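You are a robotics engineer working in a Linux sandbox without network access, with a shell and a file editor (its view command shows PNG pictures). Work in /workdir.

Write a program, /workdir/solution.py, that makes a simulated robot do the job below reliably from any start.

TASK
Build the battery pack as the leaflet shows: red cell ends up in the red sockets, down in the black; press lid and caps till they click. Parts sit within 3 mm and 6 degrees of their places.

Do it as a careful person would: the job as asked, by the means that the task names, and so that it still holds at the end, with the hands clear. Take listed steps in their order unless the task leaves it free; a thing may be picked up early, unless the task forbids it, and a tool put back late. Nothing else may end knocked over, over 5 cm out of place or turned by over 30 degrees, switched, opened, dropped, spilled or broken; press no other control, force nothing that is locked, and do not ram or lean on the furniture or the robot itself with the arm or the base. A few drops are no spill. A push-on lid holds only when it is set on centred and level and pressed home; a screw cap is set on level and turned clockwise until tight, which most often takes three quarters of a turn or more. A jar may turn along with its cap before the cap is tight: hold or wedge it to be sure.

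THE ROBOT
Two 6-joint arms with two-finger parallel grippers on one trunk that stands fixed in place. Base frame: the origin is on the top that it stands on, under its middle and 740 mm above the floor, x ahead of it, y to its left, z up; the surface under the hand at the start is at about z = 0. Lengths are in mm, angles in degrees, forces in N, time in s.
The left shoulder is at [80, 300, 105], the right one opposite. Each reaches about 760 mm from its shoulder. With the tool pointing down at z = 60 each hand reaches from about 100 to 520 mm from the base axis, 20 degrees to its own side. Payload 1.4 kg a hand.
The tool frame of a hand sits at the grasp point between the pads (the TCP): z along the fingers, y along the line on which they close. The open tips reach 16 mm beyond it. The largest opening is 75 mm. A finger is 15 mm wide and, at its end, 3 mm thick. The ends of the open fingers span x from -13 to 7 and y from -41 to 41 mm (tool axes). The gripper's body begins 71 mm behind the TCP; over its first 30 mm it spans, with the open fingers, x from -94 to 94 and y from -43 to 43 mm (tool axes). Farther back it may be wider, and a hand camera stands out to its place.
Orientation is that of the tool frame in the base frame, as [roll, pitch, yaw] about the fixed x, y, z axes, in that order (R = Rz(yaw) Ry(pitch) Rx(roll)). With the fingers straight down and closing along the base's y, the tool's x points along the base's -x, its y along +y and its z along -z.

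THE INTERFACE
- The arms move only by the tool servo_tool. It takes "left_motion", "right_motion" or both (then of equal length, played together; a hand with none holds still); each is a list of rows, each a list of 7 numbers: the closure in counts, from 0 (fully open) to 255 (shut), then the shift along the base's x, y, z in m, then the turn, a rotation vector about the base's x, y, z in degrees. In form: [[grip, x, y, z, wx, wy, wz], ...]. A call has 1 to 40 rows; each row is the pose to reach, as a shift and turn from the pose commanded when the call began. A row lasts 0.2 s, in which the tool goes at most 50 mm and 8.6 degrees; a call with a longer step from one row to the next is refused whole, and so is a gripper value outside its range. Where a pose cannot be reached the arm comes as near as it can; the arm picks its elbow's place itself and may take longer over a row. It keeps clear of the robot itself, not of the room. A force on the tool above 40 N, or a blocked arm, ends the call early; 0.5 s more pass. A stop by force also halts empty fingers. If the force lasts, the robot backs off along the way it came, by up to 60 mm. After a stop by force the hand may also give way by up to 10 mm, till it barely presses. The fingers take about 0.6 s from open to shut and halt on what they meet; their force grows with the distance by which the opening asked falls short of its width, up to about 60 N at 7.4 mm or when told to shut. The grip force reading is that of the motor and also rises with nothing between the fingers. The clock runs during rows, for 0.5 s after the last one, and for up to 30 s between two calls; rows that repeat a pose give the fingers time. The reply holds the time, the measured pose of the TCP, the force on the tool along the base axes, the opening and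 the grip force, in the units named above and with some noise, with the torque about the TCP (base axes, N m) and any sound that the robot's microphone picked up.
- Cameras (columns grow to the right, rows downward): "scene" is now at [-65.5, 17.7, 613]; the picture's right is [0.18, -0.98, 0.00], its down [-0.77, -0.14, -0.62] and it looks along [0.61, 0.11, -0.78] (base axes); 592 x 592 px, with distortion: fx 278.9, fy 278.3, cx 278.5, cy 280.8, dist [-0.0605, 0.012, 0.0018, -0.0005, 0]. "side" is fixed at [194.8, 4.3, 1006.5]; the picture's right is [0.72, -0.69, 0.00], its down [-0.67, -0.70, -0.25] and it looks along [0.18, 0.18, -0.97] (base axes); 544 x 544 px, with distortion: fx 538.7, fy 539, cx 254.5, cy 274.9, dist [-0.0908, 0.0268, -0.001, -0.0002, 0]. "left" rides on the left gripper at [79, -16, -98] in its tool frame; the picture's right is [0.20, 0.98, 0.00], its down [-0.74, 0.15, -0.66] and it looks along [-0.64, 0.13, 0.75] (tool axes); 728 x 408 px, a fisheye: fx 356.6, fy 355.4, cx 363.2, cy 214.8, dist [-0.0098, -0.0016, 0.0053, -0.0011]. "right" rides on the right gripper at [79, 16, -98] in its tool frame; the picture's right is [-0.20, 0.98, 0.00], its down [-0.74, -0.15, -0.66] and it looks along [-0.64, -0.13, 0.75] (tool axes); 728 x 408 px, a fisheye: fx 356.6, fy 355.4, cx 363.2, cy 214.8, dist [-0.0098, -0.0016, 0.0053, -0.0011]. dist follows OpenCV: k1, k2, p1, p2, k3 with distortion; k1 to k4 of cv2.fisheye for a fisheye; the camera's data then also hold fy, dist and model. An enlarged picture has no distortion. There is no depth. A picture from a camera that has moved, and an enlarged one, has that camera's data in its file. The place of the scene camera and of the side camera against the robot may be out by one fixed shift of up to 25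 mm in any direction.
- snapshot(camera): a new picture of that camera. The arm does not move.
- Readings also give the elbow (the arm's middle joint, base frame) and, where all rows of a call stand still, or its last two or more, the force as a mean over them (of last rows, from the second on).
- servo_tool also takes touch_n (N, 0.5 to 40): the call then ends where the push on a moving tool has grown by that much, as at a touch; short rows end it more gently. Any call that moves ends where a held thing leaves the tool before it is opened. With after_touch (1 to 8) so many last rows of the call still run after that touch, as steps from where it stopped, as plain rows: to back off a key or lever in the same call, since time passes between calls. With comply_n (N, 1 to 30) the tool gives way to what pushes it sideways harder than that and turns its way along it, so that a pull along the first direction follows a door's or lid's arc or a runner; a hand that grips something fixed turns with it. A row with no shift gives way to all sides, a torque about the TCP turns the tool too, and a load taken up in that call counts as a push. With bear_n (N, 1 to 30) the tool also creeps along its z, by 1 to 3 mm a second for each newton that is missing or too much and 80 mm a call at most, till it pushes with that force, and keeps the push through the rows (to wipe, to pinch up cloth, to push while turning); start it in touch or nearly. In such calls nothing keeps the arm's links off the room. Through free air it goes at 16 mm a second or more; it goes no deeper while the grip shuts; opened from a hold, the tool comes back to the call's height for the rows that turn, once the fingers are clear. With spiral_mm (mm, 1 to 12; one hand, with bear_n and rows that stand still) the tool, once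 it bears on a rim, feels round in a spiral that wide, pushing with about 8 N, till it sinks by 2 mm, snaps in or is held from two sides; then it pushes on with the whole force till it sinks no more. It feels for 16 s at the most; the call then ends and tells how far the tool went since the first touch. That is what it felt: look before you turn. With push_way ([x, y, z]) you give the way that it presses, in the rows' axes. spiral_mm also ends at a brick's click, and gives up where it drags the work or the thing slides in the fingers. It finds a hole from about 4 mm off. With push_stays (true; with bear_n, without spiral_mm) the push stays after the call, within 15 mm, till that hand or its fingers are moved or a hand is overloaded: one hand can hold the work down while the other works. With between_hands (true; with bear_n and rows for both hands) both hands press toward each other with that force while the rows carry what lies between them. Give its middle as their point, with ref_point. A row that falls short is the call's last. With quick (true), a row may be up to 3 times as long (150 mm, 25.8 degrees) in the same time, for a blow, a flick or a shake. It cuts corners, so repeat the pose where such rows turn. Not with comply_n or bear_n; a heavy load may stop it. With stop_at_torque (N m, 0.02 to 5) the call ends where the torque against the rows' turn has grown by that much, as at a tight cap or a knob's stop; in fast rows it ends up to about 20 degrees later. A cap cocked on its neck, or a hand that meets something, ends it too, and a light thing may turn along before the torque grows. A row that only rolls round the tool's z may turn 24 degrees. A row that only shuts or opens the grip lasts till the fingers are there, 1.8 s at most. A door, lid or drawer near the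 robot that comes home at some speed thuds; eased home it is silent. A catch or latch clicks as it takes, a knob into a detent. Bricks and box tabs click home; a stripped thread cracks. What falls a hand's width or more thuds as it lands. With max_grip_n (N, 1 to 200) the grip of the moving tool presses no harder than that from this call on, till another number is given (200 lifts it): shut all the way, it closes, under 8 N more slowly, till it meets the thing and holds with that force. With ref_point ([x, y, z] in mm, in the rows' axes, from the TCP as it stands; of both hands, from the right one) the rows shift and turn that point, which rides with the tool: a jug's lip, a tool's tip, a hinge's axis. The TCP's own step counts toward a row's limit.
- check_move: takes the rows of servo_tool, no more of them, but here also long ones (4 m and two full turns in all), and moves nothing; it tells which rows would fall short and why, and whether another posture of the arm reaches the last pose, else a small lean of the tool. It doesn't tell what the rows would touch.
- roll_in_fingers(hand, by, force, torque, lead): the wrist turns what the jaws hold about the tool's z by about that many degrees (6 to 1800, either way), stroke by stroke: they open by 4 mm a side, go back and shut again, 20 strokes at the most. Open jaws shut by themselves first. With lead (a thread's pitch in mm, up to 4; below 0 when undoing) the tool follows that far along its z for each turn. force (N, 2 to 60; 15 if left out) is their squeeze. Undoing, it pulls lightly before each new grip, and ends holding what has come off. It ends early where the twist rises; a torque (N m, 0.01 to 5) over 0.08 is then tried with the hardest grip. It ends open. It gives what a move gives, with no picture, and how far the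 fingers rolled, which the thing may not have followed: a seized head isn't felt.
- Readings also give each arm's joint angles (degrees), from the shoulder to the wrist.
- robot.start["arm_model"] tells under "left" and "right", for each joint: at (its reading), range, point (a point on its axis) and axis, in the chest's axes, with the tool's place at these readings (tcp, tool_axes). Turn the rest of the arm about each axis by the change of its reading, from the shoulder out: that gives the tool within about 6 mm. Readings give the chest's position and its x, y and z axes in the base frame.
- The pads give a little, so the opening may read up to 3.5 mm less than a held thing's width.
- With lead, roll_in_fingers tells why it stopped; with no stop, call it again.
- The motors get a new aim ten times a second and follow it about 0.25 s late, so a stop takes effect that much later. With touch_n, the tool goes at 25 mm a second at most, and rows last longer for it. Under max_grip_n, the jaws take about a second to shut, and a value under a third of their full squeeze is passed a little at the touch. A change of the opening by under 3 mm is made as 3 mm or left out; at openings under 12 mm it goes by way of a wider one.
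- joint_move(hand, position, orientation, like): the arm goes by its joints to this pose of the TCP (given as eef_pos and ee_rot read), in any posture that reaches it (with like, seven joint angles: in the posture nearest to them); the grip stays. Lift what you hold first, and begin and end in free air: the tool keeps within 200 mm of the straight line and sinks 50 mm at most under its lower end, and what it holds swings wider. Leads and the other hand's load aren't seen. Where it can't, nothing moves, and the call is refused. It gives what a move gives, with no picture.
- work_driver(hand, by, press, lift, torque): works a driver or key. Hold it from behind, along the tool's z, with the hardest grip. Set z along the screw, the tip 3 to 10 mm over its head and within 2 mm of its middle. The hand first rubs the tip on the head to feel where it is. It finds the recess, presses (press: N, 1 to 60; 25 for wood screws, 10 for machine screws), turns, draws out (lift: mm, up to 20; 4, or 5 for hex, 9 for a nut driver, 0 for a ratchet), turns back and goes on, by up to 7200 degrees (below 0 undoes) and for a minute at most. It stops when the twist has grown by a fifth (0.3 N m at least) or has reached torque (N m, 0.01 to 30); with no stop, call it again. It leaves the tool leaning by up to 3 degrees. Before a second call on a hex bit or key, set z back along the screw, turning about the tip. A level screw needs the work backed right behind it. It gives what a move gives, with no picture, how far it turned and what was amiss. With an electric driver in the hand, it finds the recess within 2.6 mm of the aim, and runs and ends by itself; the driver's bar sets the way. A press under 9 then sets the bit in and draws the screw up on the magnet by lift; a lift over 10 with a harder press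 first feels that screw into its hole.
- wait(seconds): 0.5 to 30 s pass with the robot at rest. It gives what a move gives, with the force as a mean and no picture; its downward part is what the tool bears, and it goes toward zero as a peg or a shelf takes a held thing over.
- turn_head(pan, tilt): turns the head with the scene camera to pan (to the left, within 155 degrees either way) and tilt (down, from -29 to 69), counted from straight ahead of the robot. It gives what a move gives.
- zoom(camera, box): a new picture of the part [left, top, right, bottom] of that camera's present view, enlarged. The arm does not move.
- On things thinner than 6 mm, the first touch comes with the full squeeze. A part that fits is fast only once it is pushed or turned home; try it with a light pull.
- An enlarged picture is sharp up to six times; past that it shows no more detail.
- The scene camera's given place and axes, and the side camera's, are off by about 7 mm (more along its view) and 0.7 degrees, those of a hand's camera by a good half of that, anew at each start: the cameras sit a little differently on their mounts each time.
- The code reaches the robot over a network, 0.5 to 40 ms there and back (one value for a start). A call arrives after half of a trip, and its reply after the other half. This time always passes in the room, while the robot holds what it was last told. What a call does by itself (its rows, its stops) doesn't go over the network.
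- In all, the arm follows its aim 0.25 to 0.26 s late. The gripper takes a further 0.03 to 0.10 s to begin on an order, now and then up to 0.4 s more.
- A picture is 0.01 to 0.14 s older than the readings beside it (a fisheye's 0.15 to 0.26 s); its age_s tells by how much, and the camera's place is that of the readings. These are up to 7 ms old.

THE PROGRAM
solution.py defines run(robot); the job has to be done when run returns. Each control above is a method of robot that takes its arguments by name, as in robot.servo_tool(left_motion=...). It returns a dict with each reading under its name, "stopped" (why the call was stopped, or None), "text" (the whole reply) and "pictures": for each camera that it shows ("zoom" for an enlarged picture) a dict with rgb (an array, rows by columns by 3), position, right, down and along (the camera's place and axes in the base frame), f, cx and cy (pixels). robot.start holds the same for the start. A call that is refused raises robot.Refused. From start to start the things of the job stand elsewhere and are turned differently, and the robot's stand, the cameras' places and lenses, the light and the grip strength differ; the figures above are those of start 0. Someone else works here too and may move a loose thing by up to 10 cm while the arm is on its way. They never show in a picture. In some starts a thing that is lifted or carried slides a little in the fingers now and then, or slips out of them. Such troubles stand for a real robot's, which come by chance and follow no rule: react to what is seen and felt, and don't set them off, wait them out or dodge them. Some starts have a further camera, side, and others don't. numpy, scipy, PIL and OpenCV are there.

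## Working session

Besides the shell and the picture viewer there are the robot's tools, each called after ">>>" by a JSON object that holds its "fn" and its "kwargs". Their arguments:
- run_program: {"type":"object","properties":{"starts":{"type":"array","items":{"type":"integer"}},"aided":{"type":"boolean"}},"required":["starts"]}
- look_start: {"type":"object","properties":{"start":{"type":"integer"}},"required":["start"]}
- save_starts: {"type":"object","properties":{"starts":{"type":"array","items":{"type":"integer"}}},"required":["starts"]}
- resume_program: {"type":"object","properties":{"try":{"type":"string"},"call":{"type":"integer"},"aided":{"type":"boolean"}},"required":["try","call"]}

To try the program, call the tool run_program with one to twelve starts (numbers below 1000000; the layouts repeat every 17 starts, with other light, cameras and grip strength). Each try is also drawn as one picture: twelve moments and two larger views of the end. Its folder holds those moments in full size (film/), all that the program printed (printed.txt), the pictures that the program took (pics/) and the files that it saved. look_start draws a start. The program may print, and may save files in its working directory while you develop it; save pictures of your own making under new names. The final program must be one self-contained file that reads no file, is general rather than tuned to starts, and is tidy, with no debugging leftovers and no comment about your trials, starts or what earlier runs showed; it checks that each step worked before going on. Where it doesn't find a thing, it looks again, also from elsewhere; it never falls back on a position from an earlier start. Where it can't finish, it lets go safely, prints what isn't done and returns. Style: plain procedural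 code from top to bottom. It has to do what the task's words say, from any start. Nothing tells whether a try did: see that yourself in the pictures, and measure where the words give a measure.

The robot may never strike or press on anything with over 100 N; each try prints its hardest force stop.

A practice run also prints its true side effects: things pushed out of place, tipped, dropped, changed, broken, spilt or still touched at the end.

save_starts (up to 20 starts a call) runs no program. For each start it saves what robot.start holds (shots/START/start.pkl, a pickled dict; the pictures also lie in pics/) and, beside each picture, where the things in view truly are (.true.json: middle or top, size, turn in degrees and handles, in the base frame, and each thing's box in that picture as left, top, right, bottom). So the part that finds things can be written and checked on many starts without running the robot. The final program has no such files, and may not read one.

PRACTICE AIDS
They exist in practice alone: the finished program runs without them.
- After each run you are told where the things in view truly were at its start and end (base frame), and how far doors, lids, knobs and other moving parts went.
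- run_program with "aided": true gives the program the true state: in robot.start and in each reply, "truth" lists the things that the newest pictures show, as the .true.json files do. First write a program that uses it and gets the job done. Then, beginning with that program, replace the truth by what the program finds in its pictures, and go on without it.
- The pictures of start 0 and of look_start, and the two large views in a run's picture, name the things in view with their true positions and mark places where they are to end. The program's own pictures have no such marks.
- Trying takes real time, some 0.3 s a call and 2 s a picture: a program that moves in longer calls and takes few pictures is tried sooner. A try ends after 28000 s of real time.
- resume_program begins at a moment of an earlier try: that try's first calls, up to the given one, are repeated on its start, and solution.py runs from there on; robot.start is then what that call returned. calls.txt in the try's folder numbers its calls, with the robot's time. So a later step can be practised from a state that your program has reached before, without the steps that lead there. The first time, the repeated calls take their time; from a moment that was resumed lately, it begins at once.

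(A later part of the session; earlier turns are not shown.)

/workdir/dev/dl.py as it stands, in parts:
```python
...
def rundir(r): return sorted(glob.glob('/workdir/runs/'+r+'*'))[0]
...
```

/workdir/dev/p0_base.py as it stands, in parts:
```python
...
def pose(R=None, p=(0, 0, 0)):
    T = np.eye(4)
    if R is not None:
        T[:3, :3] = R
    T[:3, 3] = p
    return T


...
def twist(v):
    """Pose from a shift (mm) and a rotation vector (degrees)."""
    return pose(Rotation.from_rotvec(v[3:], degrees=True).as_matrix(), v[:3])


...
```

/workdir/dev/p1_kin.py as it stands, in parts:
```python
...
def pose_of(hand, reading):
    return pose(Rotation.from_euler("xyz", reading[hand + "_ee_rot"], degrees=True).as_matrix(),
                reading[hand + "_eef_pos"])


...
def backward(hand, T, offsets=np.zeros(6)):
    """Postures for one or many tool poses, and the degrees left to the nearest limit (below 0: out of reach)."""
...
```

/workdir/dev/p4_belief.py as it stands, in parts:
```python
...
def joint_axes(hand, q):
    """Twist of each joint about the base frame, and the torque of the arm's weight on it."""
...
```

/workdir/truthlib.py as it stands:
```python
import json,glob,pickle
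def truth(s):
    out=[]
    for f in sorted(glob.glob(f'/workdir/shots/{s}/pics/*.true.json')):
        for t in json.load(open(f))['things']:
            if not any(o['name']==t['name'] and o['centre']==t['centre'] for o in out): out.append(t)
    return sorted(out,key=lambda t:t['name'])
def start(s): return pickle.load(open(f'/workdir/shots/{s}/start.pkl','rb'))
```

```bash
cd /workdir; cat dev/pA_watch.py dev/pB_job.py; cat dev/tr.sh dev/ed.py; cat dev/show.py
```

```text
# ---------------------------------------------------------------- taking pictures and keeping track of things

MOVED, SLID = variances(8, 8, 0, 0, 0, 8), variances([2.5] * 3, [4] * 3)
BENCH = np.array([4.9, 0.06, 0.24, 0.6, 0.12, 0.14])
WHITES = dict(scene=[], left=[], right=[])
MEMORY = {}


def bench_colour(pic):
    """The commonest colour where a picture should show the bench top."""
    C, (h, w) = eye_of(pic), pic["rgb"].shape[:2]
    px = np.mgrid[8:w:14, 8:h:14].reshape(2, -1).T
    px = px[in_picture(pic, px)]
    d = rays(pic, px) @ C[:3, :3].T
    depth, paint = cast(whole_scene(), C[:3, 3], d)[:2]
    ground = C[:3, 3] + d * depth[:, None]
    c = tints(cv2.blur(pic["rgb"], (3, 3))[px[:, 1], px[:, 0]])
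    weight = (paint == PAINT["table"]) * (np.linalg.norm(ground[:, :2] - [330, 0], axis=1) < 600) * (1 + 9 * BARE[bench_cells(ground)])
    weight = (weight + 0.02) * (np.exp(-0.5 * np.sum(((c - BENCH[:3]) / BENCH[3:]) ** 2, 1)) + 1e-9)
    close = np.exp(-0.5 * np.sum(((c[:, None] - c[::3]) / [0.12, 0.025, 0.035]) ** 2, -1)) * weight[:, None]
    best = close[:, close.sum(0).argmax()]
    return best @ c / best.sum()


def picture(camera, box=None):
    if box is None:
        pic = call("snapshot", camera=camera)["pictures"][camera]
    else:
        pic = call("zoom", camera=camera, box=[int(v) for v in box])["pictures"]["zoom"]
    pic = dict(pic, camera=camera, step=4 if camera in HANDS else 2 if box is None else 3)
    if camera in HANDS:
        note_pose(camera, camera_pose(pic) @ inv(ARMS[camera]["mount"]))
    if box is None:
        WHITES[camera].append(bench_colour(pic))
        MEMORY[camera] = dict(pic)
    develop(pic, np.median(WHITES[camera], 0))
    trace("picture", camera, box, pic["white"], pic=pic)
    return pic


def forget(thing):
    """Drops a thing from what is believed. What sits on the holder is kept aside till that is found again."""
    trace("forget", thing["name"], place_of(thing)[:3, 3])
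    ASIDE.extend(t for t in THINGS if t["on"] == thing["name"] and t["seat"])
    THINGS[:] = [t for t in THINGS if t is not thing and t["on"] != thing["name"]]


def sight(pic, thing):
    """Corrects the belief by a thing in a picture. True if it is there, False if it isn't, None if the picture can't tell."""
    seen = examine(pic, thing)
    if seen is None or seen["count"] < 15:
        return None
    if seen["share"] < 0.55 or seen["surprise"] > 20:
        before = BELIEF["cov"].copy()
        loosen(thing, MOVED if thing["on"] is None else SLID)
        again = examine(pic, thing)
        trace("  again", thing["name"], round(seen["share"], 2), round(seen["surprise"]), again and (round(again["share"], 2), again["twist"]))
        if again and again["share"] > max(0.5, seen["share"] + (0.15 if seen["surprise"] <= 20 else -0.05)):
            seen = again
        else:
            BELIEF["cov"] = before
    trace("  sight", thing["name"], "share %.2f count %d surprise %.0f" % (seen["share"], seen["count"], seen["surprise"]), seen["twist"], seen=seen)
    if seen["share"] > 0.4:
        absorb(seen)
        return True
    return False if absent(pic, thing) else None


def review(pic, wanted=(), most=6):
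    """Fits the wanted things and the largest others that a picture shows; what is plainly gone is forgotten."""
    view, ranked = inv(eye_of(pic)), []
    for thing in THINGS:
        form = SHAPES[thing["kind"]]
        P = apply(view @ place_of(thing), form["middle"])
        size = form["radius"] * pic["f"] / np.linalg.norm(P)
        if thing["name"] in wanted or (P[2] > 0 and size > 14 and in_picture(pic, project(pic, P)) and thing["kind"] != "leaflet"
                                       and not (thing["seat"] and thing["kind"] == "cell")):
            ranked.append((size, thing))
    verdicts = {}
    for _, thing in sorted(ranked, key=lambda entry: -entry[0]):
        if thing["name"] in wanted or sum(v is not None for v in verdicts.values()) < most:
            verdicts[thing["name"]] = sight(pic, thing)
    for name, verdict in verdicts.items():
        if verdict is False and named(name) and named(name)["on"] is None:
            forget(named(name))
    return verdicts


def absent(pic, thing):
    """Whether the picture lacks the thing's colours where they should show."""
    scene, C, skin = whole_scene(), eye_of(pic), SKINS[thing["kind"]]
    P = apply(place_of(thing), skin["points"])
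    px = project(pic, apply(inv(C), P))
    _, paint, body, _ = cast(scene, C[:3, 3], unit(P - C[:3, 3]))
    k = (body == number_of(thing)) & (paint != PAINT["any"]) & in_picture(pic, px)
    share = np.mean(likeness(sample(pic["colours"], px[k]), paint[k]) > 0.1) if k.mean() > 0.3 else 1.0
    trace("  absent?", thing["name"], round(share, 2))
    return share < 0.4


def look(hand, *names):
    """Takes a picture with a hand's camera. Tells what it shows of the named things."""
    pic = picture(hand)
    fingers = examine(pic, hand)
    trace("  fingers", fingers and ("share %.2f count %d surprise %.0f" % (fingers["share"], fingers["count"], fingers["surprise"]), fingers["twist"]))
    if fingers and fingers["share"] > 0.4 and not held_by(hand):
        absorb(fingers)
    verdicts = review(pic, names)
    find_in(pic, list(KIT)[1:])
    trace("looked", view=pic)
    return verdicts


def look_from_head(point, radius, *names):
    """Takes an enlarged picture of what is round a point with the head's camera."""
    for turned in (False, True):
        wide = MEMORY.get("scene") or picture("scene")
        P = apply(inv(eye_of(wide)), point)
        px, half = project(wide, P), np.clip(1.15 * radius * wide["f"] / np.linalg.norm(P), 50, 130)
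        if turned or (P[2] > 0 and in_picture(wide, px, half)):
            break
        way = point - eye_of(wide)[:3, 3]
        turn_head(np.degrees(np.arctan2(point[1], point[0] + 100)), np.clip(90 - angle(way, -EZ), 30, 68))
    px = np.clip(px, half, np.array(wide["rgb"].shape[1::-1]) - half)
    pic = picture("scene", np.r_[px - half, px + half])
    verdicts = review(pic, names, 4)
    trace("looked", view=pic)
    return verdicts


def turn_head(pan, tilt):
    if np.abs(np.subtract(NOW["head pan, tilt"], (pan, tilt))).max() > 2:
        call("turn_head", pan=float(np.clip(pan, -150, 150)), tilt=float(tilt))
        MEMORY.pop("scene", None)


def zoom_boxes(pic, votes):
    """Parts of a wide picture that together show all on the bench that may be a lacking thing."""
    paints = [PAINT[MAIN_PAINT[kind]] for kind in list(KIT)[1:] if lacking(kind) > 0]
    odd = (votes["votes"][..., paints].max(-1, initial=0) > 0.3).ravel()
    ground = on_level(pic, eye_of(pic), votes["px"], 10)
    odd &= within_work(ground) & (bench_room(ground) > 0)
    px, distance = votes["px"][odd], np.linalg.norm(ground[odd] - eye_of(pic)[:3, 3], axis=1)
    boxes, size = [], np.array(pic["rgb"].shape[1::-1])
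    while len(px) > 1 and len(boxes) < 14:
        half = np.clip(150 * pic["f"] / distance, 50, 75)
        near = np.abs(px[::3, None] - px).max(-1) < 0.65 * half[::3, None]
        best = near.sum(1).argmax()
        if near[best].sum() < 2:
            break
        h = half[::3][best]
        middle = np.clip((px[near[best]].min(0) + px[near[best]].max(0)) / 2, h, size - h)
        boxes.append(np.r_[middle - h, middle + h])
        px, distance = px[~near[best]], distance[~near[best]]
    return boxes


def scan():
    """Looks over what the head now faces: first the whole, then enlarged parts."""
    wide = picture("scene")
    review(wide, most=30)
    find_in(wide, ["leaflet"], 0.25)
    note_bare(votes_of(wide))
    find_in(wide, ["holder", "rack", "lid", "stand"])
    near = []
    for box in zoom_boxes(wide, votes_of(wide)):
        if any(lacking(kind) for kind in list(KIT)[1:]):
            near.append(picture("scene", box))
            review(near[-1], most=30)
            find_in(near[-1], list(KIT)[1:])
    for pic in near:
        find_in(pic, list(KIT)[1:], 0.3)
        trace("looked", view=pic)
    trace("looked", view=wide)


def survey():
    """Looks for all that is lacking with the head, also to both sides."""
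    for hand in HANDS:
        park(hand)
    pan, tilt = ROBOT["head"]
    for turned in (0, 45, -45):
        if turned and not any(lacking(kind) for kind in KIT):
            break
        turn_head(pan + turned, tilt)
        scan()
    trace("survey", {kind: lacking(kind) for kind in KIT if lacking(kind)}, state=True)


# ---------------------------------------------------------------- taking up and setting down

def lift_of(thing):
    """How far a thing has to rise to be free of where it stands."""
    low = apply(place_of(thing), SHAPES[thing["kind"]]["points"])[:, 2].min()
    return 12.0 if low < 2.5 else 30.0


def workable(hand, T, opening, lift, thing):
    T = T[None]
    return np.isfinite(ease(hand, T, lift)[0] + tightness(hand, T, opening, lift, obstacles(hand, (thing["name"],)))[0])


def withdraw(hand):
    """Takes the open hand back from what it held."""
    near = tool_of(hand) @ shift(0, 0, -30)
    return glide(hand, near, over(hand, near, jaws_of(hand), ((40, 30), (60, 0), (0, 60), (0, 40), (30, 0), (0, 20))), step=20.0)


def take_up(move):
    """Grips a thing and lifts it. Tells whether it is in the hand."""
    hand, thing, grasp, lift = move["hand"], move["start"]["thing"], move["grasp"], move["start"]["lift"]
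    name, opening = thing["name"], move["width"] + PICK_PLAY
    thing["T"] = inv(frame_of(thing["on"])) @ move["at"]
    if abs(jaws_of(hand) - opening) > 1.5:
        set_jaws(hand, opening)
    high = over(hand, move["at"] @ grasp @ shift(0, 0, -30), opening, ((60, 0), (40, 30), (0, 60), (0, 40), (30, 0), (0, 20)))
    if not travel(hand, postures(hand, high)[0]):
        return False
    for back in (None, 30, 16):
        if back and not glide(hand, place_of(thing) @ grasp @ shift(0, 0, -back), step=20.0):
            return False
        if not look(hand, name)[name] or not workable(hand, place_of(thing) @ grasp, opening, lift, thing):
            trace("not seen or not workable", name, state=True)
            if back:
                glide(hand, high)
            return False
    trace("before grip", name, state=True)
    aim = place_of(thing) @ grasp
    if not (settle(hand, aim @ shift(0, 0, -16), 0.8) and glide(hand, aim, step=5.0, touch_n=20.0)):
        withdraw(hand)
        return False
    set_jaws(hand, 0)
    if not -4.5 < jaws_of(hand) - move["width"] < 2:
        set_jaws(hand, opening)
        withdraw(hand)
        return False
    note_grip(hand, thing, move["width"], grasp)
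    held = glide(hand, shift(0, 0, lift) @ tool_of(hand), step=10.0)
    return held and still_held(hand)


def note_grip(hand, thing, width, grasp):
    """The pads centre and square what they grip, and may shift it a little along themselves."""
    hand_over(thing, hand)
    thing.update(seat=None, width=width)
    H = np.eye(len(BELIEF["cov"]))[BELIEF["rows"][thing["name"]]]
    loosen(thing, variances(0.3, 4, 0.3, 5, 0.7, 5))
    axis = thing["T"][:3, :3] @ grasp[:3, 1]
    middle = apply(thing["T"], apply(grasp, [0, 0, PAD_END]))
    H = inv(lever(shift(*middle))) @ lever(shift(*thing["T"][:3, 3])) @ H
    info = np.diag([0, 1 / 0.2 ** 2, 0, 1 / 0.5 ** 2, 0, 1 / 0.5 ** 2])
    correct(H, info, info @ np.r_[0, -middle[1], 0, np.degrees(np.cross(axis, EY))])


def still_held(hand):
    thing = held_by(hand)
    if thing and jaws_of(hand) < thing["width"] - 6:
        print("The %s slipped out of the %s hand." % (thing["kind"].replace("_", " "), hand))
        forget(thing)
    return held_by(hand) is not None


def lower(hand, aim, sink):
    """Lowers the held thing from just over its place. Gives how far above its place it came to rest."""
    for up in ([sink - 7.0] if sink > 9 else []) + [-1.5]:
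        arrived = glide(hand, shift(0, 0, up) @ aim, step=4.0, touch_n=22.0)
        left = tool_of(hand)[2, 3] - aim[2, 3]
        trace("lower", up, "left", round(left, 1), force_on(hand))
        if not arrived or left > up + 3:
            break
    return left


def set_down(move):
    """Puts the held thing in its place, lets go and draws back. Tells whether it did."""
    hand, goal = move["hand"], move["goal"]
    thing, base, sink = held_by(hand), goal.get("base"), goal["sink"]
    names, local = [thing["name"]] + [base] * (base is not None), inv(frame_of(base)) @ move["to"]
    opening = thing["width"] + goal["play"]

    def aim(up=0.0):
        return shift(0, 0, up) @ frame_of(base) @ local @ inv(thing["T"])

    high = over(hand, aim(goal["lift"]), jaws_of(hand), ((0, 40), (0, 25), (25, 10), (0, 12)))
    if not travel(hand, postures(hand, high)[0]) or not still_held(hand):
        return False
    for up in (None, goal["lift"], sink + 3):
        if up and not (settle(hand, aim(up)) and still_held(hand)):
            return False
        verdicts = look(hand, *names)
        if up and base and named(base) and thing["kind"] not in ("cell", "bridge"):
            trace("doubt", np.sqrt(np.diag(doubt(thing["name"], base, place_of(thing)))), np.round(untwist(inv(tool_of(hand)) @ aim(up)), 1))
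            look_from_head(place_of(thing)[:3, 3], 40 + SHAPES[thing["kind"]]["radius"], *names)
            trace("doubt", np.sqrt(np.diag(doubt(thing["name"], base, place_of(thing)))), np.round(untwist(inv(tool_of(hand)) @ aim(up)), 1))
        if any(verdicts[name] is False for name in names) or not workable(hand, aim(), opening, goal["lift"], thing):
            trace("not seen or not workable", names, state=True)
            if up:
                glide(hand, high)
            return False
    settle(hand, aim(sink + 3))
    trace("before lowering", thing["name"], np.sqrt(np.diag(doubt(thing["name"], base, place_of(thing)))), state=True)
    left = lower(hand, aim(), sink)
    if thing["kind"] in ("lid", "red_cap", "black_cap") and "seat" in goal:
        reply = drive(hand, [], still=15, bear_n=25.0, push_way=[0, 0, -1])
        trace("pressed", reply["text"][-300:], tool_of(hand)[2, 3] - aim()[2, 3])
        glide(hand, shift(0, 0, 9) @ tool_of(hand))
    elif left > 2.5:
        glide(hand, aim(goal["lift"]))
        return False
    hand_over(thing, base)
    enlist(thing["name"], variances([0.6] * 3, [1] * 3))
    thing.update(T=local, seat=goal.get("seat"))
    set_jaws(hand, opening)
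    withdraw(hand)
    look(hand, *names)
    trace("after release", thing["name"], state=True)
    return True


# ---------------------------------------------------------------- the job

def open_seats():
    """The empty places of the first step that isn't done."""
    for step in SEATS:
        seats = [seat for seat in step if not any(thing["seat"] == seat["name"] for thing in THINGS + ASIDE)]
        if seats:
            return seats
    return []


def next_move(seats):
    """The best move toward filling one of the places, the far ones first."""
    holder, hand = place_of(named("holder")), next((hand for hand in HANDS if held_by(hand)), None)
    kind = held_by(hand)["kind"] if hand else next((seat["kind"] for seat in seats if lacking(seat["kind"]) < KIT[seat["kind"]]), None)
    things = [held_by(hand)] if hand else [t for t in THINGS if t["kind"] == kind and not t["seat"]]
    if not things or all(seat["kind"] != kind for seat in seats):
        return None
    starts = [station(kind, place_of(t), lift_of(t), PICK_PLAY, t.get("failures", 0) * 2.0, thing=t) for t in things]
    foot = FOOT[hand or min(HANDS, key=lambda h: np.linalg.norm(FOOT[h] - holder[:3, 3]))]
    goals = [station(kind, holder @ seat["T"], seat["sink"] + 8, DROP_PLAY, -np.linalg.norm((holder @ seat["T"])[:3, 3] - foot) / 15,
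                     seat=seat["name"], sink=seat["sink"], base="holder") for seat in seats if seat["kind"] == kind]
    nearest = min((goal["cost"] for goal in goals), default=0)
    for goal in goals:
        goal["cost"] = min(goal["cost"] - nearest, 3.0)
    move = plan(kind, starts, goals) if goals else None
    if move is None or move["cost"] > 14:
        moves = [plan(kind, [start], goals, stopovers(start["thing"])) for start in starts]
        move = min((m for m in moves if m), key=lambda m: m["cost"], default=None)
    return move


def run(robot):
    ROBOT.update(robot=robot, head=robot.start["head pan, tilt"])
    begin(robot.start)
    fold_arms()
    find_in(picture("scene"), ["leaflet"], 0.25)
    spread_arms()
    survey()
    work()


def work():
    failures = 0
    while open_seats() and failures < 6:
        trace("state", keep=True)
        move = named("holder") and next_move(open_seats())
        if not move:
            survey()
            failures += 1
            continue
        thing = move["start"]["thing"]
        trace("MOVE", move["hand"], thing["name"], thing["on"], place_of(thing)[:3, 3], "->", move["goal"].get("seat"), move["to"][:3, 3], "tilt", round(angle(-EZ, (move["at"] @ move["grasp"])[:3, 2])), round(angle(-EZ, (move["to"] @ move["grasp"])[:3, 2])), "grasp", move["grasp"][:3, 3])
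        worked = set_down(move) if thing["on"] in HANDS else take_up(move)
        failures = failures + 1 if not worked else 0 if thing["seat"] else failures
        thing["failures"] = 0 if worked else thing.get("failures", 0) + 1
    for hand in HANDS:
        park(hand)
    print("Not done:", [seat["name"] for seat in open_seats()])
#!/bin/bash
# tr.sh run from to [grep pattern] [width]
f=$(ls -d ../runs/$1*/ | head -1)trace.txt
awk -v a=$2 -v b=$3 '/^\[/{n=substr($1,2)+0} n>=a && n<=b' $f | grep -E "${4:-.}" | sed -E 's/np.float64//g; s/array//g; s/ +/ /g; s/\[ /[/g; s/ \]/]/g' | cut -c1-${5:-190}
def sub(f,a,b,n=1):
    f='/workdir/dev/'+f; s=open(f).read(); assert s.count(a)==n,(f,a,s.count(a)); open(f,'w').write(s.replace(a,b))
def func(f,name,new):
    """replace a top-level function"""
    import re
    f='/workdir/dev/'+f; s=open(f).read(); m=re.search(r'^def '+name+r'\(.*?(?=^\S|\Z)',s[0:],re.S|re.M)
    i=m.start(); j=s.index('\n',i)
    while j<len(s) and (s[j+1:j+2] in (' ','\n')): j=s.find('\n',j+1) if s.find('\n',j+1)>=0 else len(s)
    body=new.strip('\n')
    open(f,'w').write(s[:i]+(body+'\n\n\n' if body else '')+s[j+1:] if j+1<len(s) else s[:i]+body+'\n')
# show.py run n1[:x0,y0,x1,y1] ... : draws the belief on logged pictures (S scale, N columns, RAW=1 no overlay)
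from dl import *
if os.path.exists('/tmp/a.png'): os.remove('/tmp/a.png')
d=rundir(sys.argv[1]); s=float(os.environ.get('S',1)); ims=[]
_,log,V=pickle.load(open(d+'/log.pkl','rb'))[:3]
for a in sys.argv[2:]:
    n=int(a.split(':')[0]); n=min([i+1 for i,(c,k,r) in enumerate(log) if r['pictures'] and i+1>=n])
    if os.environ.get('RAW') or n not in V: im=cv2.resize(gamma(logpic(d,n)),None,fx=s,fy=s,interpolation=cv2.INTER_CUBIC)
    else:
        pic,C,scene,names=load_view(d,n,V); im=None
        for i in range(len(names)+2): im=overlay(pic,C,scene,[i],s=s,im=im)
    if ':' in a:
        x0,y0,x1,y1=[int(s*int(v)) for v in a.split(':')[1].split(',')]; im=im[y0:y1,x0:x1].copy()
    cv2.putText(im,str(n),(4,14),0,0.5,(255,255,0)); ims.append(im)
save('/tmp/a.png',grid(ims,int(os.environ.get('N',2))))
```

```bash
cd /workdir/dev; cat > /tmp/q.py <<'E'
from dl import *
d=rundir('019'); st,log,V,S=pickle.load(open(d+'/log.pkl','rb'))
for i,(n,k,r) in enumerate(log):
    if n=='servo_tool' and ('bear_n' in k or r.get('heard') or r['stopped']):
        h='left' if 'left_motion' in k else 'right'
        print(i+1,h,{a:b for a,b in k.items() if 'motion' not in a},{a:b for a,b in r.items() if not a.startswith(('left','right','chest','head','text','pictures'))}, r[h+'_ft_force'], r[h+'_eef_pos'], log[i-1][2].get(h+'_eef_pos'))
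E
python3 /tmp/q.py | cut -c1-600; ./tr.sh 019 476 610 'drive|pressed|MOVE|lower|TRUTH' 200 | head -120
```

```text
[476] drive left rows 3 off [-0.08 0.01 0.23] [0.5 0.03 0.39] F [-3.2 1.7 -1.5] w 39.4 
[477] drive left rows 3 off [0. 0.02 -0.15] [0.03 0.03 -0.12] F [2.6 -0.7 0.7] w 39.4 
[479] before lowering lid [0.17 0.2 0.23 0.17 0.09 0.08]
 TRUTH lid err [0.4 -0.1 -0.2] true [369.0, 173.0, 102.0] tilt 0
[480] drive left rows 6 off [0. -0.05 -0.19] [-0.19 -0.14 2.63] F [-0.5 1.9 6.] w 39.4 {'touch_n': 22.0} 
[480] lower -1.5 left 0.9 [-0.5 1.9 6.]
[481] drive left rows 15 off [0.04 -0.36 -0.13] [-1.79 0.66 -2.07] F [-0.5 0.1 25.] w 39.4 {'bear_n': 25.0, 'push_way': [0, 0, -1]} 
[481] pressed angles: [12.2, -20.0, 0.0, 78.1, 75.0, 90.1, 0.1]
[482] drive left rows 3 off [-0.38 -0.83 0.01] [1.11 -0.35 -6.5] F [2.9 -0.5 16.6] w 39.4 
[483] drive left rows 5 off [-0.42 -0.97 0.03] [1.61 -0.35 -5.5] F [-0.7 1. -0.7] w 46.2 {'max_grip_n': 30.0} 
[484] drive left rows 5 off [0.27 0.14 0.1] [0.13 -0.87 -11.51] F [-2. 0.5 -2.3] w 46.2 
 TRUTH lid err [0.2 -0.1 -1.1] true [369.0, 173.0, 92.0] tilt 0
[485] MOVE right red_cap None [195.87 -33.7 8.71] -> None [165. -15. 11.03] tilt 45 45 grasp [8.84 0. 11.84]
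[486] drive right rows 5 off [-0.02 0.1 -0.13] [0.33 -0.34 -0.36] F [0.1 0.6 0.7] w 27.0 {'max_grip_n': 30.0} 
[488] drive left rows 37 off [0.09 0.1 -0.25] [0.21 -0.67 -12.56] F [1.5 -0.4 2.3] w 46.2 
[490] drive right rows 40 off [0.09 0. -0.12] [0.02 -0.97 -0.67] F [0. -1.6 -0.2] w 27.0 
[492] drive right rows 3 off [0.02 0.01 0.01] [0.69 -0.74 0.37] F [0.8 1.6 1.] w 27.0 
[494] drive right rows 3 off [-0.07 -0.13 -0.05] [-0.19 -0.67 0.39] F [-0.7 -0.6 1.6] w 27.0 
 TRUTH red_cap err [1.6 1.4 -0.3] true [201.0, -35.0, 9.0] tilt 89
[496] drive right rows 3 off [-0.06 0.16 0.19] [0.45 0.02 -0.22] F [0.1 1.8 0.5] w 27.0 
[497] drive right rows 6 off [-0.14 0.3 0.09] [0.12 -0.33 -0.61] F [-0.6 -1.1 0.2] w 27.0 {'touch_n': 20.0} 
[498] drive right rows 8 off [-0.06 0.1 0.12] [-0.08 0.57 -0.61] F [-0.4 -0.5 -0.1] w 17.1 {'max_grip_n': 30.0} 
[499] drive right rows 4 off [-0.11 0.03 0.13] [-0.25 0.61 -0.79] F [0.6 0.4 -2.] w 17.1 
[499] MOVE right red_cap right [195.94 -33.52 19.87] -> None [165. -15. 11.03] tilt 134 45 grasp [8.24 -0. 11.17]
[501] drive right rows 40 off [-0.08 -0.3 0.19] [0.18 -0.06 -0.13] F [-2.4 -1.4 -0.2] w 17.1 
[503] drive right rows 3 off [-0.2 -0.24 0.09] [-0.14 0.28 -0.18] F [-0.2 -0.4 1.4] w 17.1 
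[505] drive right rows 3 off [0.75 0.48 -0.06] [-0.68 0.67 3.66] F [-1.3 -1.5 9.6] w 17.1 
[506] drive right rows 3 off [0.89 0.63 0.06] [-0.6 0.46 3.66] F [-0.8 -1.1 13.2] w 17.1 
[507] drive right rows 3 off [0.77 0.6 0.03] [-0.81 0.46 3.05] F [-2. -5. 18.6] w 17.1 
[508] drive right rows 3 off [0.17 0.22 0.19] [-0.99 0.2 1.9] F [0.4 -3.5 19.6] w 17.1 
[510] drive right rows 3 off [0.18 0.22 -0.12] [-1.08 -0.18 1.84] F [1.8 -5.5 25.4] w 17.1 
[511] drive right rows 3 off [-0.1 0.49 -0.14] [-0.51 -0.05 0.71] F [-1.2 -8.1 24.7] w 17.1 
[512] drive right rows 3 off [0.03 0.35 -0.07] [-0.28 0.06 0.71] F [-0.8 -5.4 26.5] w 17.1 
[513] drive right rows 3 off [0.01 0.24 0.] [-0.45 -0. 0.57] F [-2.3 -7.2 25.6] w 17.1 
[513] before lowering red_cap [1.14 1.26 1.35 0.58 0.56 0.58]
 TRUTH red_cap err [0.6 1.6 -4.4] true [171.0, -16.0, 19.0] tilt 1
[514] drive right rows 4 off [-0.1 0.73 0.04] [-1.39 -1.04 3.88] F [-3.5 -9. 32.3] w 17.1 {'touch_n': 22.0} 
[514] lower -1.5 left 2.2 [-3.5 -9. 32.3]
[515] drive right rows 5 off [-0.09 2.07 -0.21] [-3.69 -2.54 11.08] F [1.5 -4.3 16.1] w 27.9 {'max_grip_n': 30.0} stopped in row 1 (right hand): the force on the tool passed its limit at 49 N (the rea
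[516] drive right rows 5 off [-0.89 0.09 0.07] [-0.87 -0.47 -7.15] F [0.1 0.6 -1.8] w 27.6 
 TRUTH red_cap err [0.6 1.5 0.] true [170.0, -17.0, 11.0] tilt 0
[517] MOVE left red_cap None [164.72 -15.32 11.02] -> red cap at (-107, -18) [426.43 85.06 36.04] tilt 5 5 grasp [-0.87 0. 12.96]
[518] drive left rows 5 off [0.09 0.1 -0.25] [0.41 -0.97 -12.66] F [-0.5 -0.3 -0.1] w 28.2 {'max_grip_n': 30.0} 
[520] drive right rows 48 off [0.16 -0.78 -0.73] [-0.27 -0.74 -7.16] F [0. 0.6 1.6] w 27.6 
[523] drive left rows 66 off [0. -0.15 -0.3] [0.56 0.19 -12.01] F [-1. 3.3 -1.4] w 28.2 
[525] drive left rows 3 off [0.14 -0.17 -0.27] [0.4 0.15 -12.27] F [0.4 -0.2 0.2] w 28.2 
[527] drive left rows 3 off [0.06 -0.01 -0.39] [0.04 0.13 -11.36] F [0.4 0.9 1.2] w 28.2 
 TRUTH red_cap err [0.4 1.3 -0.4] true [170.0, -17.0, 11.0] tilt 0
[529] drive left rows 3 off [0.07 -0.11 -0.01] [-0.05 0.24 -3.13] F [0.5 0.7 -1.2] w 28.2 
[530] drive left rows 3 off [0.21 -0.05 -0.01] [-0.3 0.29 -0.74] F [0.1 -0.5 -2.] w 28.2 
[531] drive left rows 3 off [0.12 -0.08 0.09] [0.01 -0.81 0.55] F [-0.9 0.8 -1.3] w 28.2 
[532] drive left rows 3 off [0.2 -0.06 0.09] [0.11 0.28 0.31] F [1.5 -2.3 0.2] w 28.2 
[533] drive left rows 6 off [0.12 -0.08 0.04] [0.44 -0.5 1.5] F [1.1 0.7 1.6] w 28.2 {'touch_n': 20.0} 
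[534] drive left rows 8 off [0.02 -0.1 0.04] [-0.06 -0.6 1.2] F [0.1 -0.1 0.1] w 16.7 {'max_grip_n': 30.0} 
[535] drive left rows 4 off [0.1 0.03 0.1] [0. 0.06 -0.43] F [-0.4 0.1 -1.7] w 16.7 
[535] MOVE left red_cap left [164.56 -15.29 21.95] -> red cap at (-107, -18) [426.56 85.13 36.04] tilt 5 5 grasp [-0.26 0. 14.32]
[537] drive left rows 38 off [-0.16 -0.34 0.18] [-0.24 0.49 1.] F [0.8 -0.9 1.3] w 16.7 
[539] drive left rows 3 off [-0.13 0.27 0.07] [-0.79 -0.71 -0.67] F [4. -3.3 1.8] w 16.7 
[540] drive left rows 3 off [-0.2 0.2 0.07] [-0.39 -0.66 -0.09] F [-2.4 0.9 -1.5] w 16.7 
[541] drive left rows 3 off [-0.07 -0.09 0.1] [0. -0.55 -0.] F [-1.8 0.9 -1.6] w 16.7 
[544] drive left rows 3 off [-0.06 0.13 0.17] [-0.64 0.07 -0.3] F [5.6 -3.3 1.6] w 16.7 
[545] drive left rows 3 off [-0.05 0.02 0.18] [-0.46 0.1 -0.27] F [0.2 0.3 -1.3] w 16.7 
[546] drive left rows 3 off [-0.13 -0.05 0.18] [-0.16 -0.21 0.33] F [-1.9 1.2 -1.2] w 16.7 
[549] drive left rows 3 off [0.12 -0.06 -0.23] [0.63 -0.19 0.82] F [-4.4 2.2 -1.6] w 16.7 
[550] drive left rows 3 off [0.12 0.06 -0.17] [0.25 0.48 -0.61] F [2.6 -1.8 0.7] w 16.7 
[551] drive left rows 3 off [0.13 0.06 -0.17] [0.27 0.5 -0.66] F [3.2 -1.3 -0.4] w 16.7 
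[552] drive left rows 3 off [0.13 0.06 -0.17] [0.17 0.2 -0.56] F [3.2 -1.5 -0.4] w 16.7 
[552] before lowering red_cap [0.62 0.29 0.68 0.51 0.89 0.5]
 TRUTH red_cap err [-0.2 -0.6 -1.2] true [433.0, 86.0, 49.0] tilt 1
[553] drive left rows 5 off [-0.09 -0.13 -0.27] [0.13 -0.81 2.63] F [1.2 -0.8 2.1] w 16.7 {'touch_n': 22.0} 
[553] lower 2.5999999999999996 left 5.1 [1.2 -0.8 2.1]
[554] drive left rows 4 off [-0.07 -0.12 -0.2] [0.28 -0.07 1.81] F [-1. 0.6 0.6] w 16.7 {'touch_n': 22.0} 
[554] lower -1.5 left 0.3 [-1. 0.6 0.6]
[555] drive left rows 15 off [-0.25 -0.68 -0.07] [-1.12 0.83 -7.19] F [-1.4 -0.3 25.1] w 16.7 {'bear_n': 25.0, 'push_way': [0, 0, -1]} 
[555] pressed 81.9, 72.3, 90.7, 0.6]
[556] drive left rows 3 off [-0.43 -1.03 0.06] [0.32 0.22 -8.5] F [-0.3 -0.6 23.7] w 16.7 
[557] drive left rows 5 off [-0.76 -1.57 -0.02] [1.22 -0.88 -4.5] F [1.7 -1.6 1.5] w 23.9 {'max_grip_n': 30.0} 
[558] drive left rows 7 off [-0.02 -0.15 0.11] [0.74 0.37 -22.89] F [2.1 -1.9 1.1] w 23.9 
 TRUTH red_cap err [-0.4 0.1 -1.2] true [433.0, 85.0, 37.0] tilt 0
[559] MOVE right black_cap None [378.14 -162.64 8.84] -> None [225.01 -75.01 9.05] tilt 0 0 grasp [12.5 0. 3.]
[562] drive left rows 52 off [0.18 0.21 0.19] [-0.49 0.13 -23.26] F [-0.3 -0.6 -2.3] w 23.9 
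[564] drive right rows 40 off [1.28 -0.14 -0.55] [-0.63 -0.56 -6.31] F [-3.2 -2.3 0.1] w 27.6 
[566] drive right rows 4 off [1.11 -0.14 -0.16] [-0.75 -0.42 -7.06] F [2.4 2.8 0.4] w 27.6 
[568] drive right rows 3 off [1.22 -0.18 -0.23] [-0.57 -0.52 -5.39] F [0.2 0.5 1.1] w 27.6 
 TRUTH 
[570] drive right rows 3 off [0.11 -0.07 -0.15] [0.67 0.39 -0.89] F [-0.2 -1.6 0.4] w 27.6 
[571] drive right rows 3 off [-0.19 -0.06 0.04] [-0.47 0.08 -1.68] F [3.2 0.9 0.] w 27.6 
[572] drive right rows 3 off [-0.08 -0.11 0.04] [0.25 0.42 -0.7] F [-2. -2.3 -1.3] w 27.6 
[573] drive right rows 3 off [-0.11 -0.04 -0.02] [0.48 -0.08 -0.32] F [-0.5 -0.6 -0.8] w 27.6 
[574] drive right rows 6 off [-0.21 -0.07 0.19] [0.23 -0.24 0.43] F [-0.4 -0.3 1.] w 27.6 {'touch_n': 20.0} 
[575] drive right rows 8 off [-0.21 -0.07 0.19] [0.53 -0.14 0.33] F [-1.3 -0.1 -0.8] w 17.1 {'max_grip_n': 30.0} 
[576] drive right rows 4 off [-0.03 0.1 -0.1] [0.24 -0.11 -1.32] F [1. 0.7 -1.3] w 17.1 
[576] MOVE right black_cap right [379.37 -162.65 19.37] -> None [225.01 -75.01 9.05] tilt 180 0 grasp [12.8 0. 3.41]
[578] drive right rows 38 off [-0.01 -0.08 -0.08] [0.58 -1.01 0.37] F [0.3 -2.1 0.1] w 17.1 
[580] drive right rows 3 off [-0.37 -0.09 -0.08] [-0.07 -0.05 -0.08] F [-0.7 0. 1.] w 17.1 
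[582] drive right rows 3 off [-0.16 0.28 -0.13] [-0.04 -0.03 -0.77] F [0.7 0.4 1.2] w 17.1 
[583] drive right rows 3 off [-0.17 0.28 -0.05] [0.02 0.25 -0.77] F [-1.7 -0.9 0.5] w 17.1 
[584] drive right rows 3 off [-0.18 -0.08 0.32] [-0.48 0.16 -0.96] F [1.7 1.7 -0.1] w 17.1 
[585] drive right rows 3 off [0.23 0.12 -0.01] [0.07 0.04 0.01] F [1.7 1.1 0.3] w 17.1 
[586] before lowering black_cap [0.55 0.75 0.7 0.42 0.53 0.5]
 TRUTH 
[587] drive right rows 4 off [0.08 -0.08 0.11] [-0.14 -0.5 1.5] F [0.2 0.2 0.8] w 17.1 {'touch_n': 22.0} 
[587] lower -1.5 left 0.1 [0.2 0.2 0.8]
[588] drive right rows 5 off [0.08 -0.08 0.11] [-0.34 -0.7 1.] F [-0.1 0.7 0.1] w 28.2 {'max_grip_n': 30.0} 
[589] drive right rows 6 off [-0.02 0.02 -0.1] [0.29 0.4 -0.29] F [-0.4 -0.1 -1.9] w 28.2 
 TRUTH 
[590] MOVE right black_cap None [225.19 -75.55 8.56] -> black cap at (-107, 18) [400.25 73.27 35.99] tilt 40 50 grasp [-9.58 0. 11.03]
[593] drive right rows 51 off [-0.11 -0.02 -0.02] [-0.09 -0.16 0.97] F [-0.8 0. 0.9] w 28.2 
[595] drive right rows 3 off [-0.19 -0.23 -0.05] [-0. -0.77 0.35] F [-0.5 -0.4 1.1] w 28.2 
[597] drive right rows 3 off [-0.3 -0.45 0.12] [0.37 -0.47 0.5] F [-0.3 -1.2 1.7] w 28.2 
 TRUTH 
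[599] drive right rows 3 off [-0.16 -0.05 0.16] [-0.2 0.14 -0.09] F [-0.8 -1. 0.4] w 28.2 
[600] drive right rows 6 off [-0.32 -0.17 0.14] [1.58 -0.82 1.35] F [4.4 -5.4 10.2] w 28.2 {'touch_n': 20.0} 
[601] drive right rows 8 off [-0.2 -0.18 -0.03] [0.88 -0.82 1.85] F [4.5 -2.6 8.6] w 16.7 {'max_grip_n': 30.0} 
[602] drive right rows 4 off [-0.05 0.07 0.07] [0.63 0.16 -0.41] F [-2.4 0.1 -0.5] w 16.7 
[602] MOVE right black_cap right [225.88 -75.1 20.16] -> black cap at (-107, 18) [400.29 73.41 36.] tilt 40 50 grasp [-11.39 0. 12.06]
[605] drive right rows 62 off [-0.23 -0.02 0.09] [-1.23 -0.17 -0.14] F [-3.6 -1.9 0.4] w 16.7 
[607] drive right rows 5 off [-0.2 -0.05 0.27] [-1.21 -0.04 0.16] F [-2.4 -2.6 0.1] w 16.7 
[608] drive right rows 3 off [0.12 -0. -0.16] [0.65 -0.05 0.27] F [0.3 0.3 0.9] w 16.7 
[609] drive right rows 3 off [0.1 -0.06 -0.21] [0.73 0.6 0.47] F [-2.7 -1.7 -0.7] w 16.7 Traceback (most recent call last):
  File "/tmp/q.py", line 1, in <module>
    from dl import *
ModuleNotFoundError: No module named 'dl'
```

```bash
cd /workdir/dev; export PYTHONPATH=/workdir/dev; python3 /tmp/q.py | cut -c1-700; ls ../runs/019*/; cat ../runs/019*/printed.txt; ./tr.sh 019 609 630 'drive|pressed|MOVE|lower|TRUTH' 200
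```

```text
calls.txt
film
film.png
log.pkl
pics
printed.txt
solution.py
trace.txt
Not done: []
calls 629 real 326 clock 1100.8
[609] drive right rows 3 off [0.1 -0.06 -0.21] [0.73 0.6 0.47] F [-2.7 -1.7 -0.7] w 16.7 
[610] drive right rows 3 off [0.02 0.02 -0.13] [-0.16 0.21 0.08] F [2.9 3.5 0.] w 16.7 
[613] drive right rows 3 off [-0.01 -0.02 -0.04] [0.44 0.13 0.46] F [0.2 0.5 1.1] w 16.7 
[614] drive right rows 3 off [-0.01 0.01 -0.05] [0.34 -0.03 0.35] F [0.5 0.5 1.] w 16.7 
[617] drive right rows 3 off [-0.04 0.07 -0.03] [-0.2 0.85 -0.42] F [0.7 0.2 1.4] w 16.7 
[618] drive right rows 3 off [-0.04 0.06 -0.15] [0.39 0.11 -0.42] F [1.2 0.3 1.8] w 16.7 
[619] drive right rows 3 off [-0.04 0.06 0.25] [0.59 -0.09 -0.12] F [-1.7 -1.5 0.] w 16.7 
[620] drive right rows 3 off [-0.03 0. 0.31] [0.2 0.55 0.11] F [-0.6 0.4 -0.3] w 16.7 
[620] before lowering black_cap [0.68 0.33 0.32 0.45 0.7 0.51]
 TRUTH 
[621] drive right rows 5 off [0.31 -0.32 0.29] [0.68 0.58 2.13] F [1.1 -0.1 1.9] w 16.7 {'touch_n': 22.0} 
[621] lower 2.5999999999999996 left 4.5 [1.1 -0.1 1.9]
[622] drive right rows 3 off [0.47 -0.33 0.45] [0.32 0.83 3.49] F [-2.8 -2.4 4.7] w 16.7 {'touch_n': 22.0} 
[622] lower -1.5 left 1.9 [-2.8 -2.4 4.7]
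[623] drive right rows 15 off [2.93 0.13 1.13] [-0.58 3.63 -8.41] F [-11.2 -18.9 26.1] w 17.1 {'bear_n': 25.0, 'push_way': [0, 0, -1]} 
[623] pressed .2, -22.3]
[624] drive right rows 3 off [2.55 -0.98 1.13] [1.32 3.66 -7.62] F [-7. -15.8 22.6] w 17.1 
[625] drive right rows 5 off [3.12 -1.19 1.25] [2.72 3.16 -3.92] F [0.6 -0.9 1.8] w 24.2 {'max_grip_n': 30.0} 
[626] drive right rows 6 off [2.95 -0.91 1.43] [-1.19 0.16 -27.08] F [0.6 0.7 -1.7] w 24.2 
 TRUTH 
[629] drive right rows 39 off [0.73 -3.22 1.47] [0.63 0.76 -26.16] F [-0.5 -0.1 -3.7] w 24.2 Traceback (most recent call last):
  File "/tmp/q.py", line 1, in <module>
    from dl import *
  File "/workdir/dev/dl.py", line 4, in <module>
    from p0_base import *
  File "/workdir/dev/p0_base.py", line 2, in <module>
    import cv2
ModuleNotFoundError: No module named 'cv2'
```

```bash
cd /workdir/dev; echo $PYTHONPATH; python3 - < /tmp/q.py | cut -c1-700; tail -12 ../runs/019*/calls.txt | cut -c1-200
```

```text
481 left {'bear_n': 25.0, 'push_way': [0, 0, -1]} {'stopped': None, 'clock': 809.7, 'heard': 'snap', 'truth': [{'name': 'cell holder', 'centre': [369.0, 173.0, 48.0], 'size': [248.0, 72.0, 96.0], 'yaw': 117.0, 'tilt': 0, 'foot_top_z': [0.0, 96.0]}, {'name': 'pack cell', 'centre': [392.0, 165.0, 40.0], 'size': [18.0, 18.0, 65.0], 'yaw': -32.0, 'tilt': 0, 'foot_top_z': [7.0, 72.0]}, {'name': 'pack cell', 'centre': [408.0, 135.0, 40.0], 'size': [18.0, 18.0, 65.0], 'yaw': 149.0, 'tilt': 0, 'foot_top_z': [7.0, 72.0]}, {'name': 'pack cell', 'centre': [377.0, 196.0, 40.0], 'size': [18.0, 18.0, 65.0], 'yaw': 13.0, 'tilt': 0, 'foot_top_z': [7.0, 72.0]}, {'name': 'pack cell', 'centre': [330.0, 210.0, 
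515 right {'max_grip_n': 30.0} {'stopped': 'stopped in row 1 (right hand): the force on the tool passed its limit at 49 N (the readings are from after the stop); the commanded pose is now the measured one', 'clock': 880.3, 'stops so far': '1, the hardest at 49 N', 'stopped in row 1 (right hand)': 'the force on the tool passed its limit at 49 N (the readings are from after the stop); the commanded pose is now the measured one', 'truth': [{'name': 'cell holder', 'centre': [369.0, 173.0, 48.0], 'size': [248.0, 72.0, 96.0], 'yaw': 117.0, 'tilt': 0, 'foot_top_z': [0.0, 96.0]}, {'name': 'pack cell', 'centre': [408.0, 135.0, 40.0], 'size': [18.0, 18.0, 65.0], 'yaw': 149.0, 'tilt': 0, 'foot_top_z': 
555 left {'bear_n': 25.0, 'push_way': [0, 0, -1]} {'stopped': None, 'clock': 954.5, 'stops so far': '1, the hardest at 49 N', 'truth': [{'name': 'cell holder', 'centre': [369.0, 173.0, 48.0], 'size': [248.0, 72.0, 96.0], 'yaw': 117.0, 'tilt': 0, 'foot_top_z': [0.0, 96.0]}, {'name': 'pack cell', 'centre': [408.0, 135.0, 40.0], 'size': [18.0, 18.0, 65.0], 'yaw': 149.0, 'tilt': 0, 'foot_top_z': [7.0, 72.0]}, {'name': 'pack cell', 'centre': [330.0, 210.0, 40.0], 'size': [18.0, 18.0, 65.0], 'yaw': -86.0, 'tilt': 180, 'foot_top_z': [7.0, 72.0]}, {'name': 'pack cell', 'centre': [345.0, 180.0, 40.0], 'size': [18.0, 18.0, 65.0], 'yaw': 103.0, 'tilt': 180, 'foot_top_z': [7.0, 72.0]}, {'name': 'pack ce
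623 right {'bear_n': 25.0, 'push_way': [0, 0, -1]} {'stopped': None, 'clock': 1085.6, 'heard': 'snap', 'stops so far': '1, the hardest at 49 N', 'truth': [{'name': 'cell holder', 'centre': [371.0, 176.0, 48.0], 'size': [248.0, 72.0, 96.0], 'yaw': 118.0, 'tilt': 0, 'foot_top_z': [0.0, 96.0]}, {'name': 'pack cell', 'centre': [395.0, 170.0, 40.0], 'size': [18.0, 18.0, 65.0], 'yaw': -31.0, 'tilt': 0, 'foot_top_z': [7.0, 72.0]}, {'name': 'pack cell', 'centre': [411.0, 140.0, 40.0], 'size': [18.0, 18.0, 65.0], 'yaw': 151.0, 'tilt': 0, 'foot_top_z': [7.0, 72.0]}, {'name': 'pack cell', 'centre': [379.0, 200.0, 40.0], 'size': [18.0, 18.0, 65.0], 'yaw': 14.0, 'tilt': 0, 'foot_top_z': [7.0, 72.0]}, {'n
618 1077.1 s servo_tool
619 1078.3 s servo_tool
620 1079.4 s servo_tool
621 1080.9 s servo_tool
622 1082.0 s servo_tool
623 1085.6 s servo_tool
624 1086.7 s servo_tool
625 1088.8 s servo_tool
626 1090.5 s servo_tool
627 1090.6 s snapshot
628 1097.4 s servo_tool
629 1100.8 s servo_tool
```

```bash
cd /workdir/dev; cat > t18.py <<'E'
# joint stiffness from logs: command integrated from rows, until the first bear_n
from dl import *
X={h:[] for h in HANDS}
heard=set()
for d in sorted(glob.glob('/workdir/runs/01[3-9]*')):
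    if not os.path.exists(d+'/log.pkl'): continue
    L=pickle.load(open(d+'/log.pkl','rb'))
    if not isinstance(L,tuple) or len(L)<2: continue
    st,log=L[:2]
    if not log or log[0][0]=='none': 
        if 'left_eef_pos' not in st: continue
    cmd={h:pose_of(h,st) for h in HANDS}; ok={h:True for h in HANDS}
    for i,(n,k,r) in enumerate(log):
        if r.get('heard'): heard.add((d[-12:],i+1,r['heard']))
        if n!='servo_tool': continue
        for h in HANDS:
            if h+'_motion' not in k: continue
            row=np.array(k[h+'_motion'][-1]); cmd[h]=pose(twist(np.r_[0,0,0,row[4:]])[:3,:3]@cmd[h][:3,:3],cmd[h][:3,3]+1000*row[1:4])
            if r['stopped']: cmd[h]=pose_of(h,r)
            if 'bear_n' in k: ok[h]=False
            if ok[h] and not r['stopped']:
                q=backward(h,pose_of(h,r))[0]; qc=backward(h,cmd[h])[0]; J=joint_axes(h,q)[0]
                P=np.array(r[h+'_eef_pos']); F=np.array(r[h+'_ft_force']); M=np.array(r[h+'_ft_torque'])*1000+np.cross(P,F)
                tau=(np.degrees(J[:3]).T@F+J[3:].T@M)/1000
                X[h].append(np.r_[q-qc,tau,np.linalg.norm(F),int(d.split('/')[-1][:3]),i+1])
print(heard)
for h in HANDS:
    A=np.array(X[h]); print(h,len(A))
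    for run in np.unique(A[:,13]):
        B=A[A[:,13]==run]; B=B-np.r_[B[:,:12].mean(0),0,0,0]
        if len(B)<20: continue
        print(int(run),len(B),'maxF',B[:,12].max().round(),'k',np.array([np.polyfit(B[:,j],B[:,6+j],1)[0] for j in range(6)]),'corr',np.array([np.corrcoef(B[:,j],B[:,6+j])[0,1] for j in range(6)]))
    print(A[np.argsort(-A[:,12])[:8]])
E
python3 t18.py
```

```text
{('s/019_start0', 481, 'snap'), ('s/019_start0', 623, 'snap')}
left 917
13 23 maxF 10.0 k [ 0.23 -0.38 -0.1   0.26 -0.04 -0.02] corr [ 0.12 -0.12 -0.02  0.07 -0.08 -0.04]
14 136 maxF 8.0 k [ 0.47  0.21  0.13 -0.16 -0.07 -0.  ] corr [ 0.21  0.11  0.06 -0.09 -0.13 -0.  ]
16 362 maxF 12.0 k [ 0.05  0.49  0.01 -0.02 -0.02  0.02] corr [ 0.04  0.18  0.   -0.01 -0.04  0.06]
17 361 maxF 10.0 k [ 0.08  0.25  0.44 -0.22  0.03  0.06] corr [ 0.04  0.1   0.12 -0.09  0.06  0.18]
18 24 maxF 6.0 k [ 0.04 -0.99  1.47 -0.94  0.05  0.  ] corr [ 0.02 -0.49  0.42 -0.42  0.09  0.  ]
[[  0.02  -0.14   0.06  -0.14  -0.04  -0.33  -0.26   1.91   3.32   2.92   0.08  -0.08  11.97  16.   118.  ]
 [  0.09  -0.22   0.72  -0.52   0.31   0.21   0.01  -1.43  -2.88  -2.69  -0.01  -0.06  11.36  16.   131.  ]
 [  0.    -0.12   0.14  -0.09  -0.15   0.12   0.5    1.42   2.97   2.47  -0.18  -0.03  10.45  17.    79.  ]
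 [  0.02   0.05  -0.36   0.25  -0.02   0.09   0.03   1.45   3.09   2.36  -0.01  -0.    10.01  16.   190.  ]
 [ -0.    -0.13   0.11   0.01  -0.08  -0.05   0.26   1.38   3.05   2.25  -0.04   0.04   9.68  13.    20.  ]
 [  0.03  -0.09  -0.04   0.01  -0.15  -0.     0.04   1.13   2.84   2.23   0.01  -0.05   9.46  16.    82.  ]
 [  0.09  -0.22   0.24  -0.11  -0.04  -0.1   -0.13   1.16   2.71   2.14   0.03   0.02   9.07  17.    17.  ]
 [ -0.03   0.22  -0.48   0.64   0.02  -0.21   0.28   0.78   2.59   2.15  -0.09   0.12   9.01  16.    92.  ]]
right 102
16 30 maxF 6.0 k [-0.26  0.5   0.92 -0.39  0.12  0.03] corr [-0.13  0.15  0.27 -0.21  0.16  0.12]
19 69 maxF 34.0 k [0.23 1.77 0.55 0.07 0.17 0.06] corr [0.12 0.45 0.47 0.27 0.69 0.35]
[[ -0.37  -1.45  -0.65   3.72  -3.27  -1.04  -0.92  -8.05  -3.41   1.09  -0.99  -0.13  33.71  19.   514.  ]
 [ -0.28  -1.01  -0.43   2.38  -3.02  -0.79  -1.08  -6.89  -3.83   0.39  -0.79  -0.03  27.06  19.   512.  ]
 [ -0.26  -1.03  -0.45   2.48  -3.05  -0.81  -0.94  -6.54  -2.97   0.69  -0.68  -0.11  26.69  19.   513.  ]
 [ -0.23  -1.22  -0.24   1.96  -2.73  -0.83  -1.27  -6.35  -3.92   0.45  -0.46  -0.05  26.05  19.   510.  ]
 [ -0.26  -1.04  -0.39   2.3   -2.89  -0.74  -1.3   -6.37  -2.94   0.6   -0.5   -0.16  26.02  19.   511.  ]
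 [ -0.18  -0.86  -0.48   1.91  -2.52  -1.04  -1.03  -5.22  -3.26   0.08  -0.48   0.01  19.91  19.   508.  ]
 [ -0.26  -0.71  -0.34   1.45  -2.35  -0.89  -0.51  -4.75  -2.16   0.51  -0.56  -0.12  19.36  19.   507.  ]
 [ -0.16  -0.61  -0.33   1.2   -1.49  -0.64  -0.19  -3.37  -2.05   0.2   -0.56   0.06  13.27  19.   506.  ]]
```

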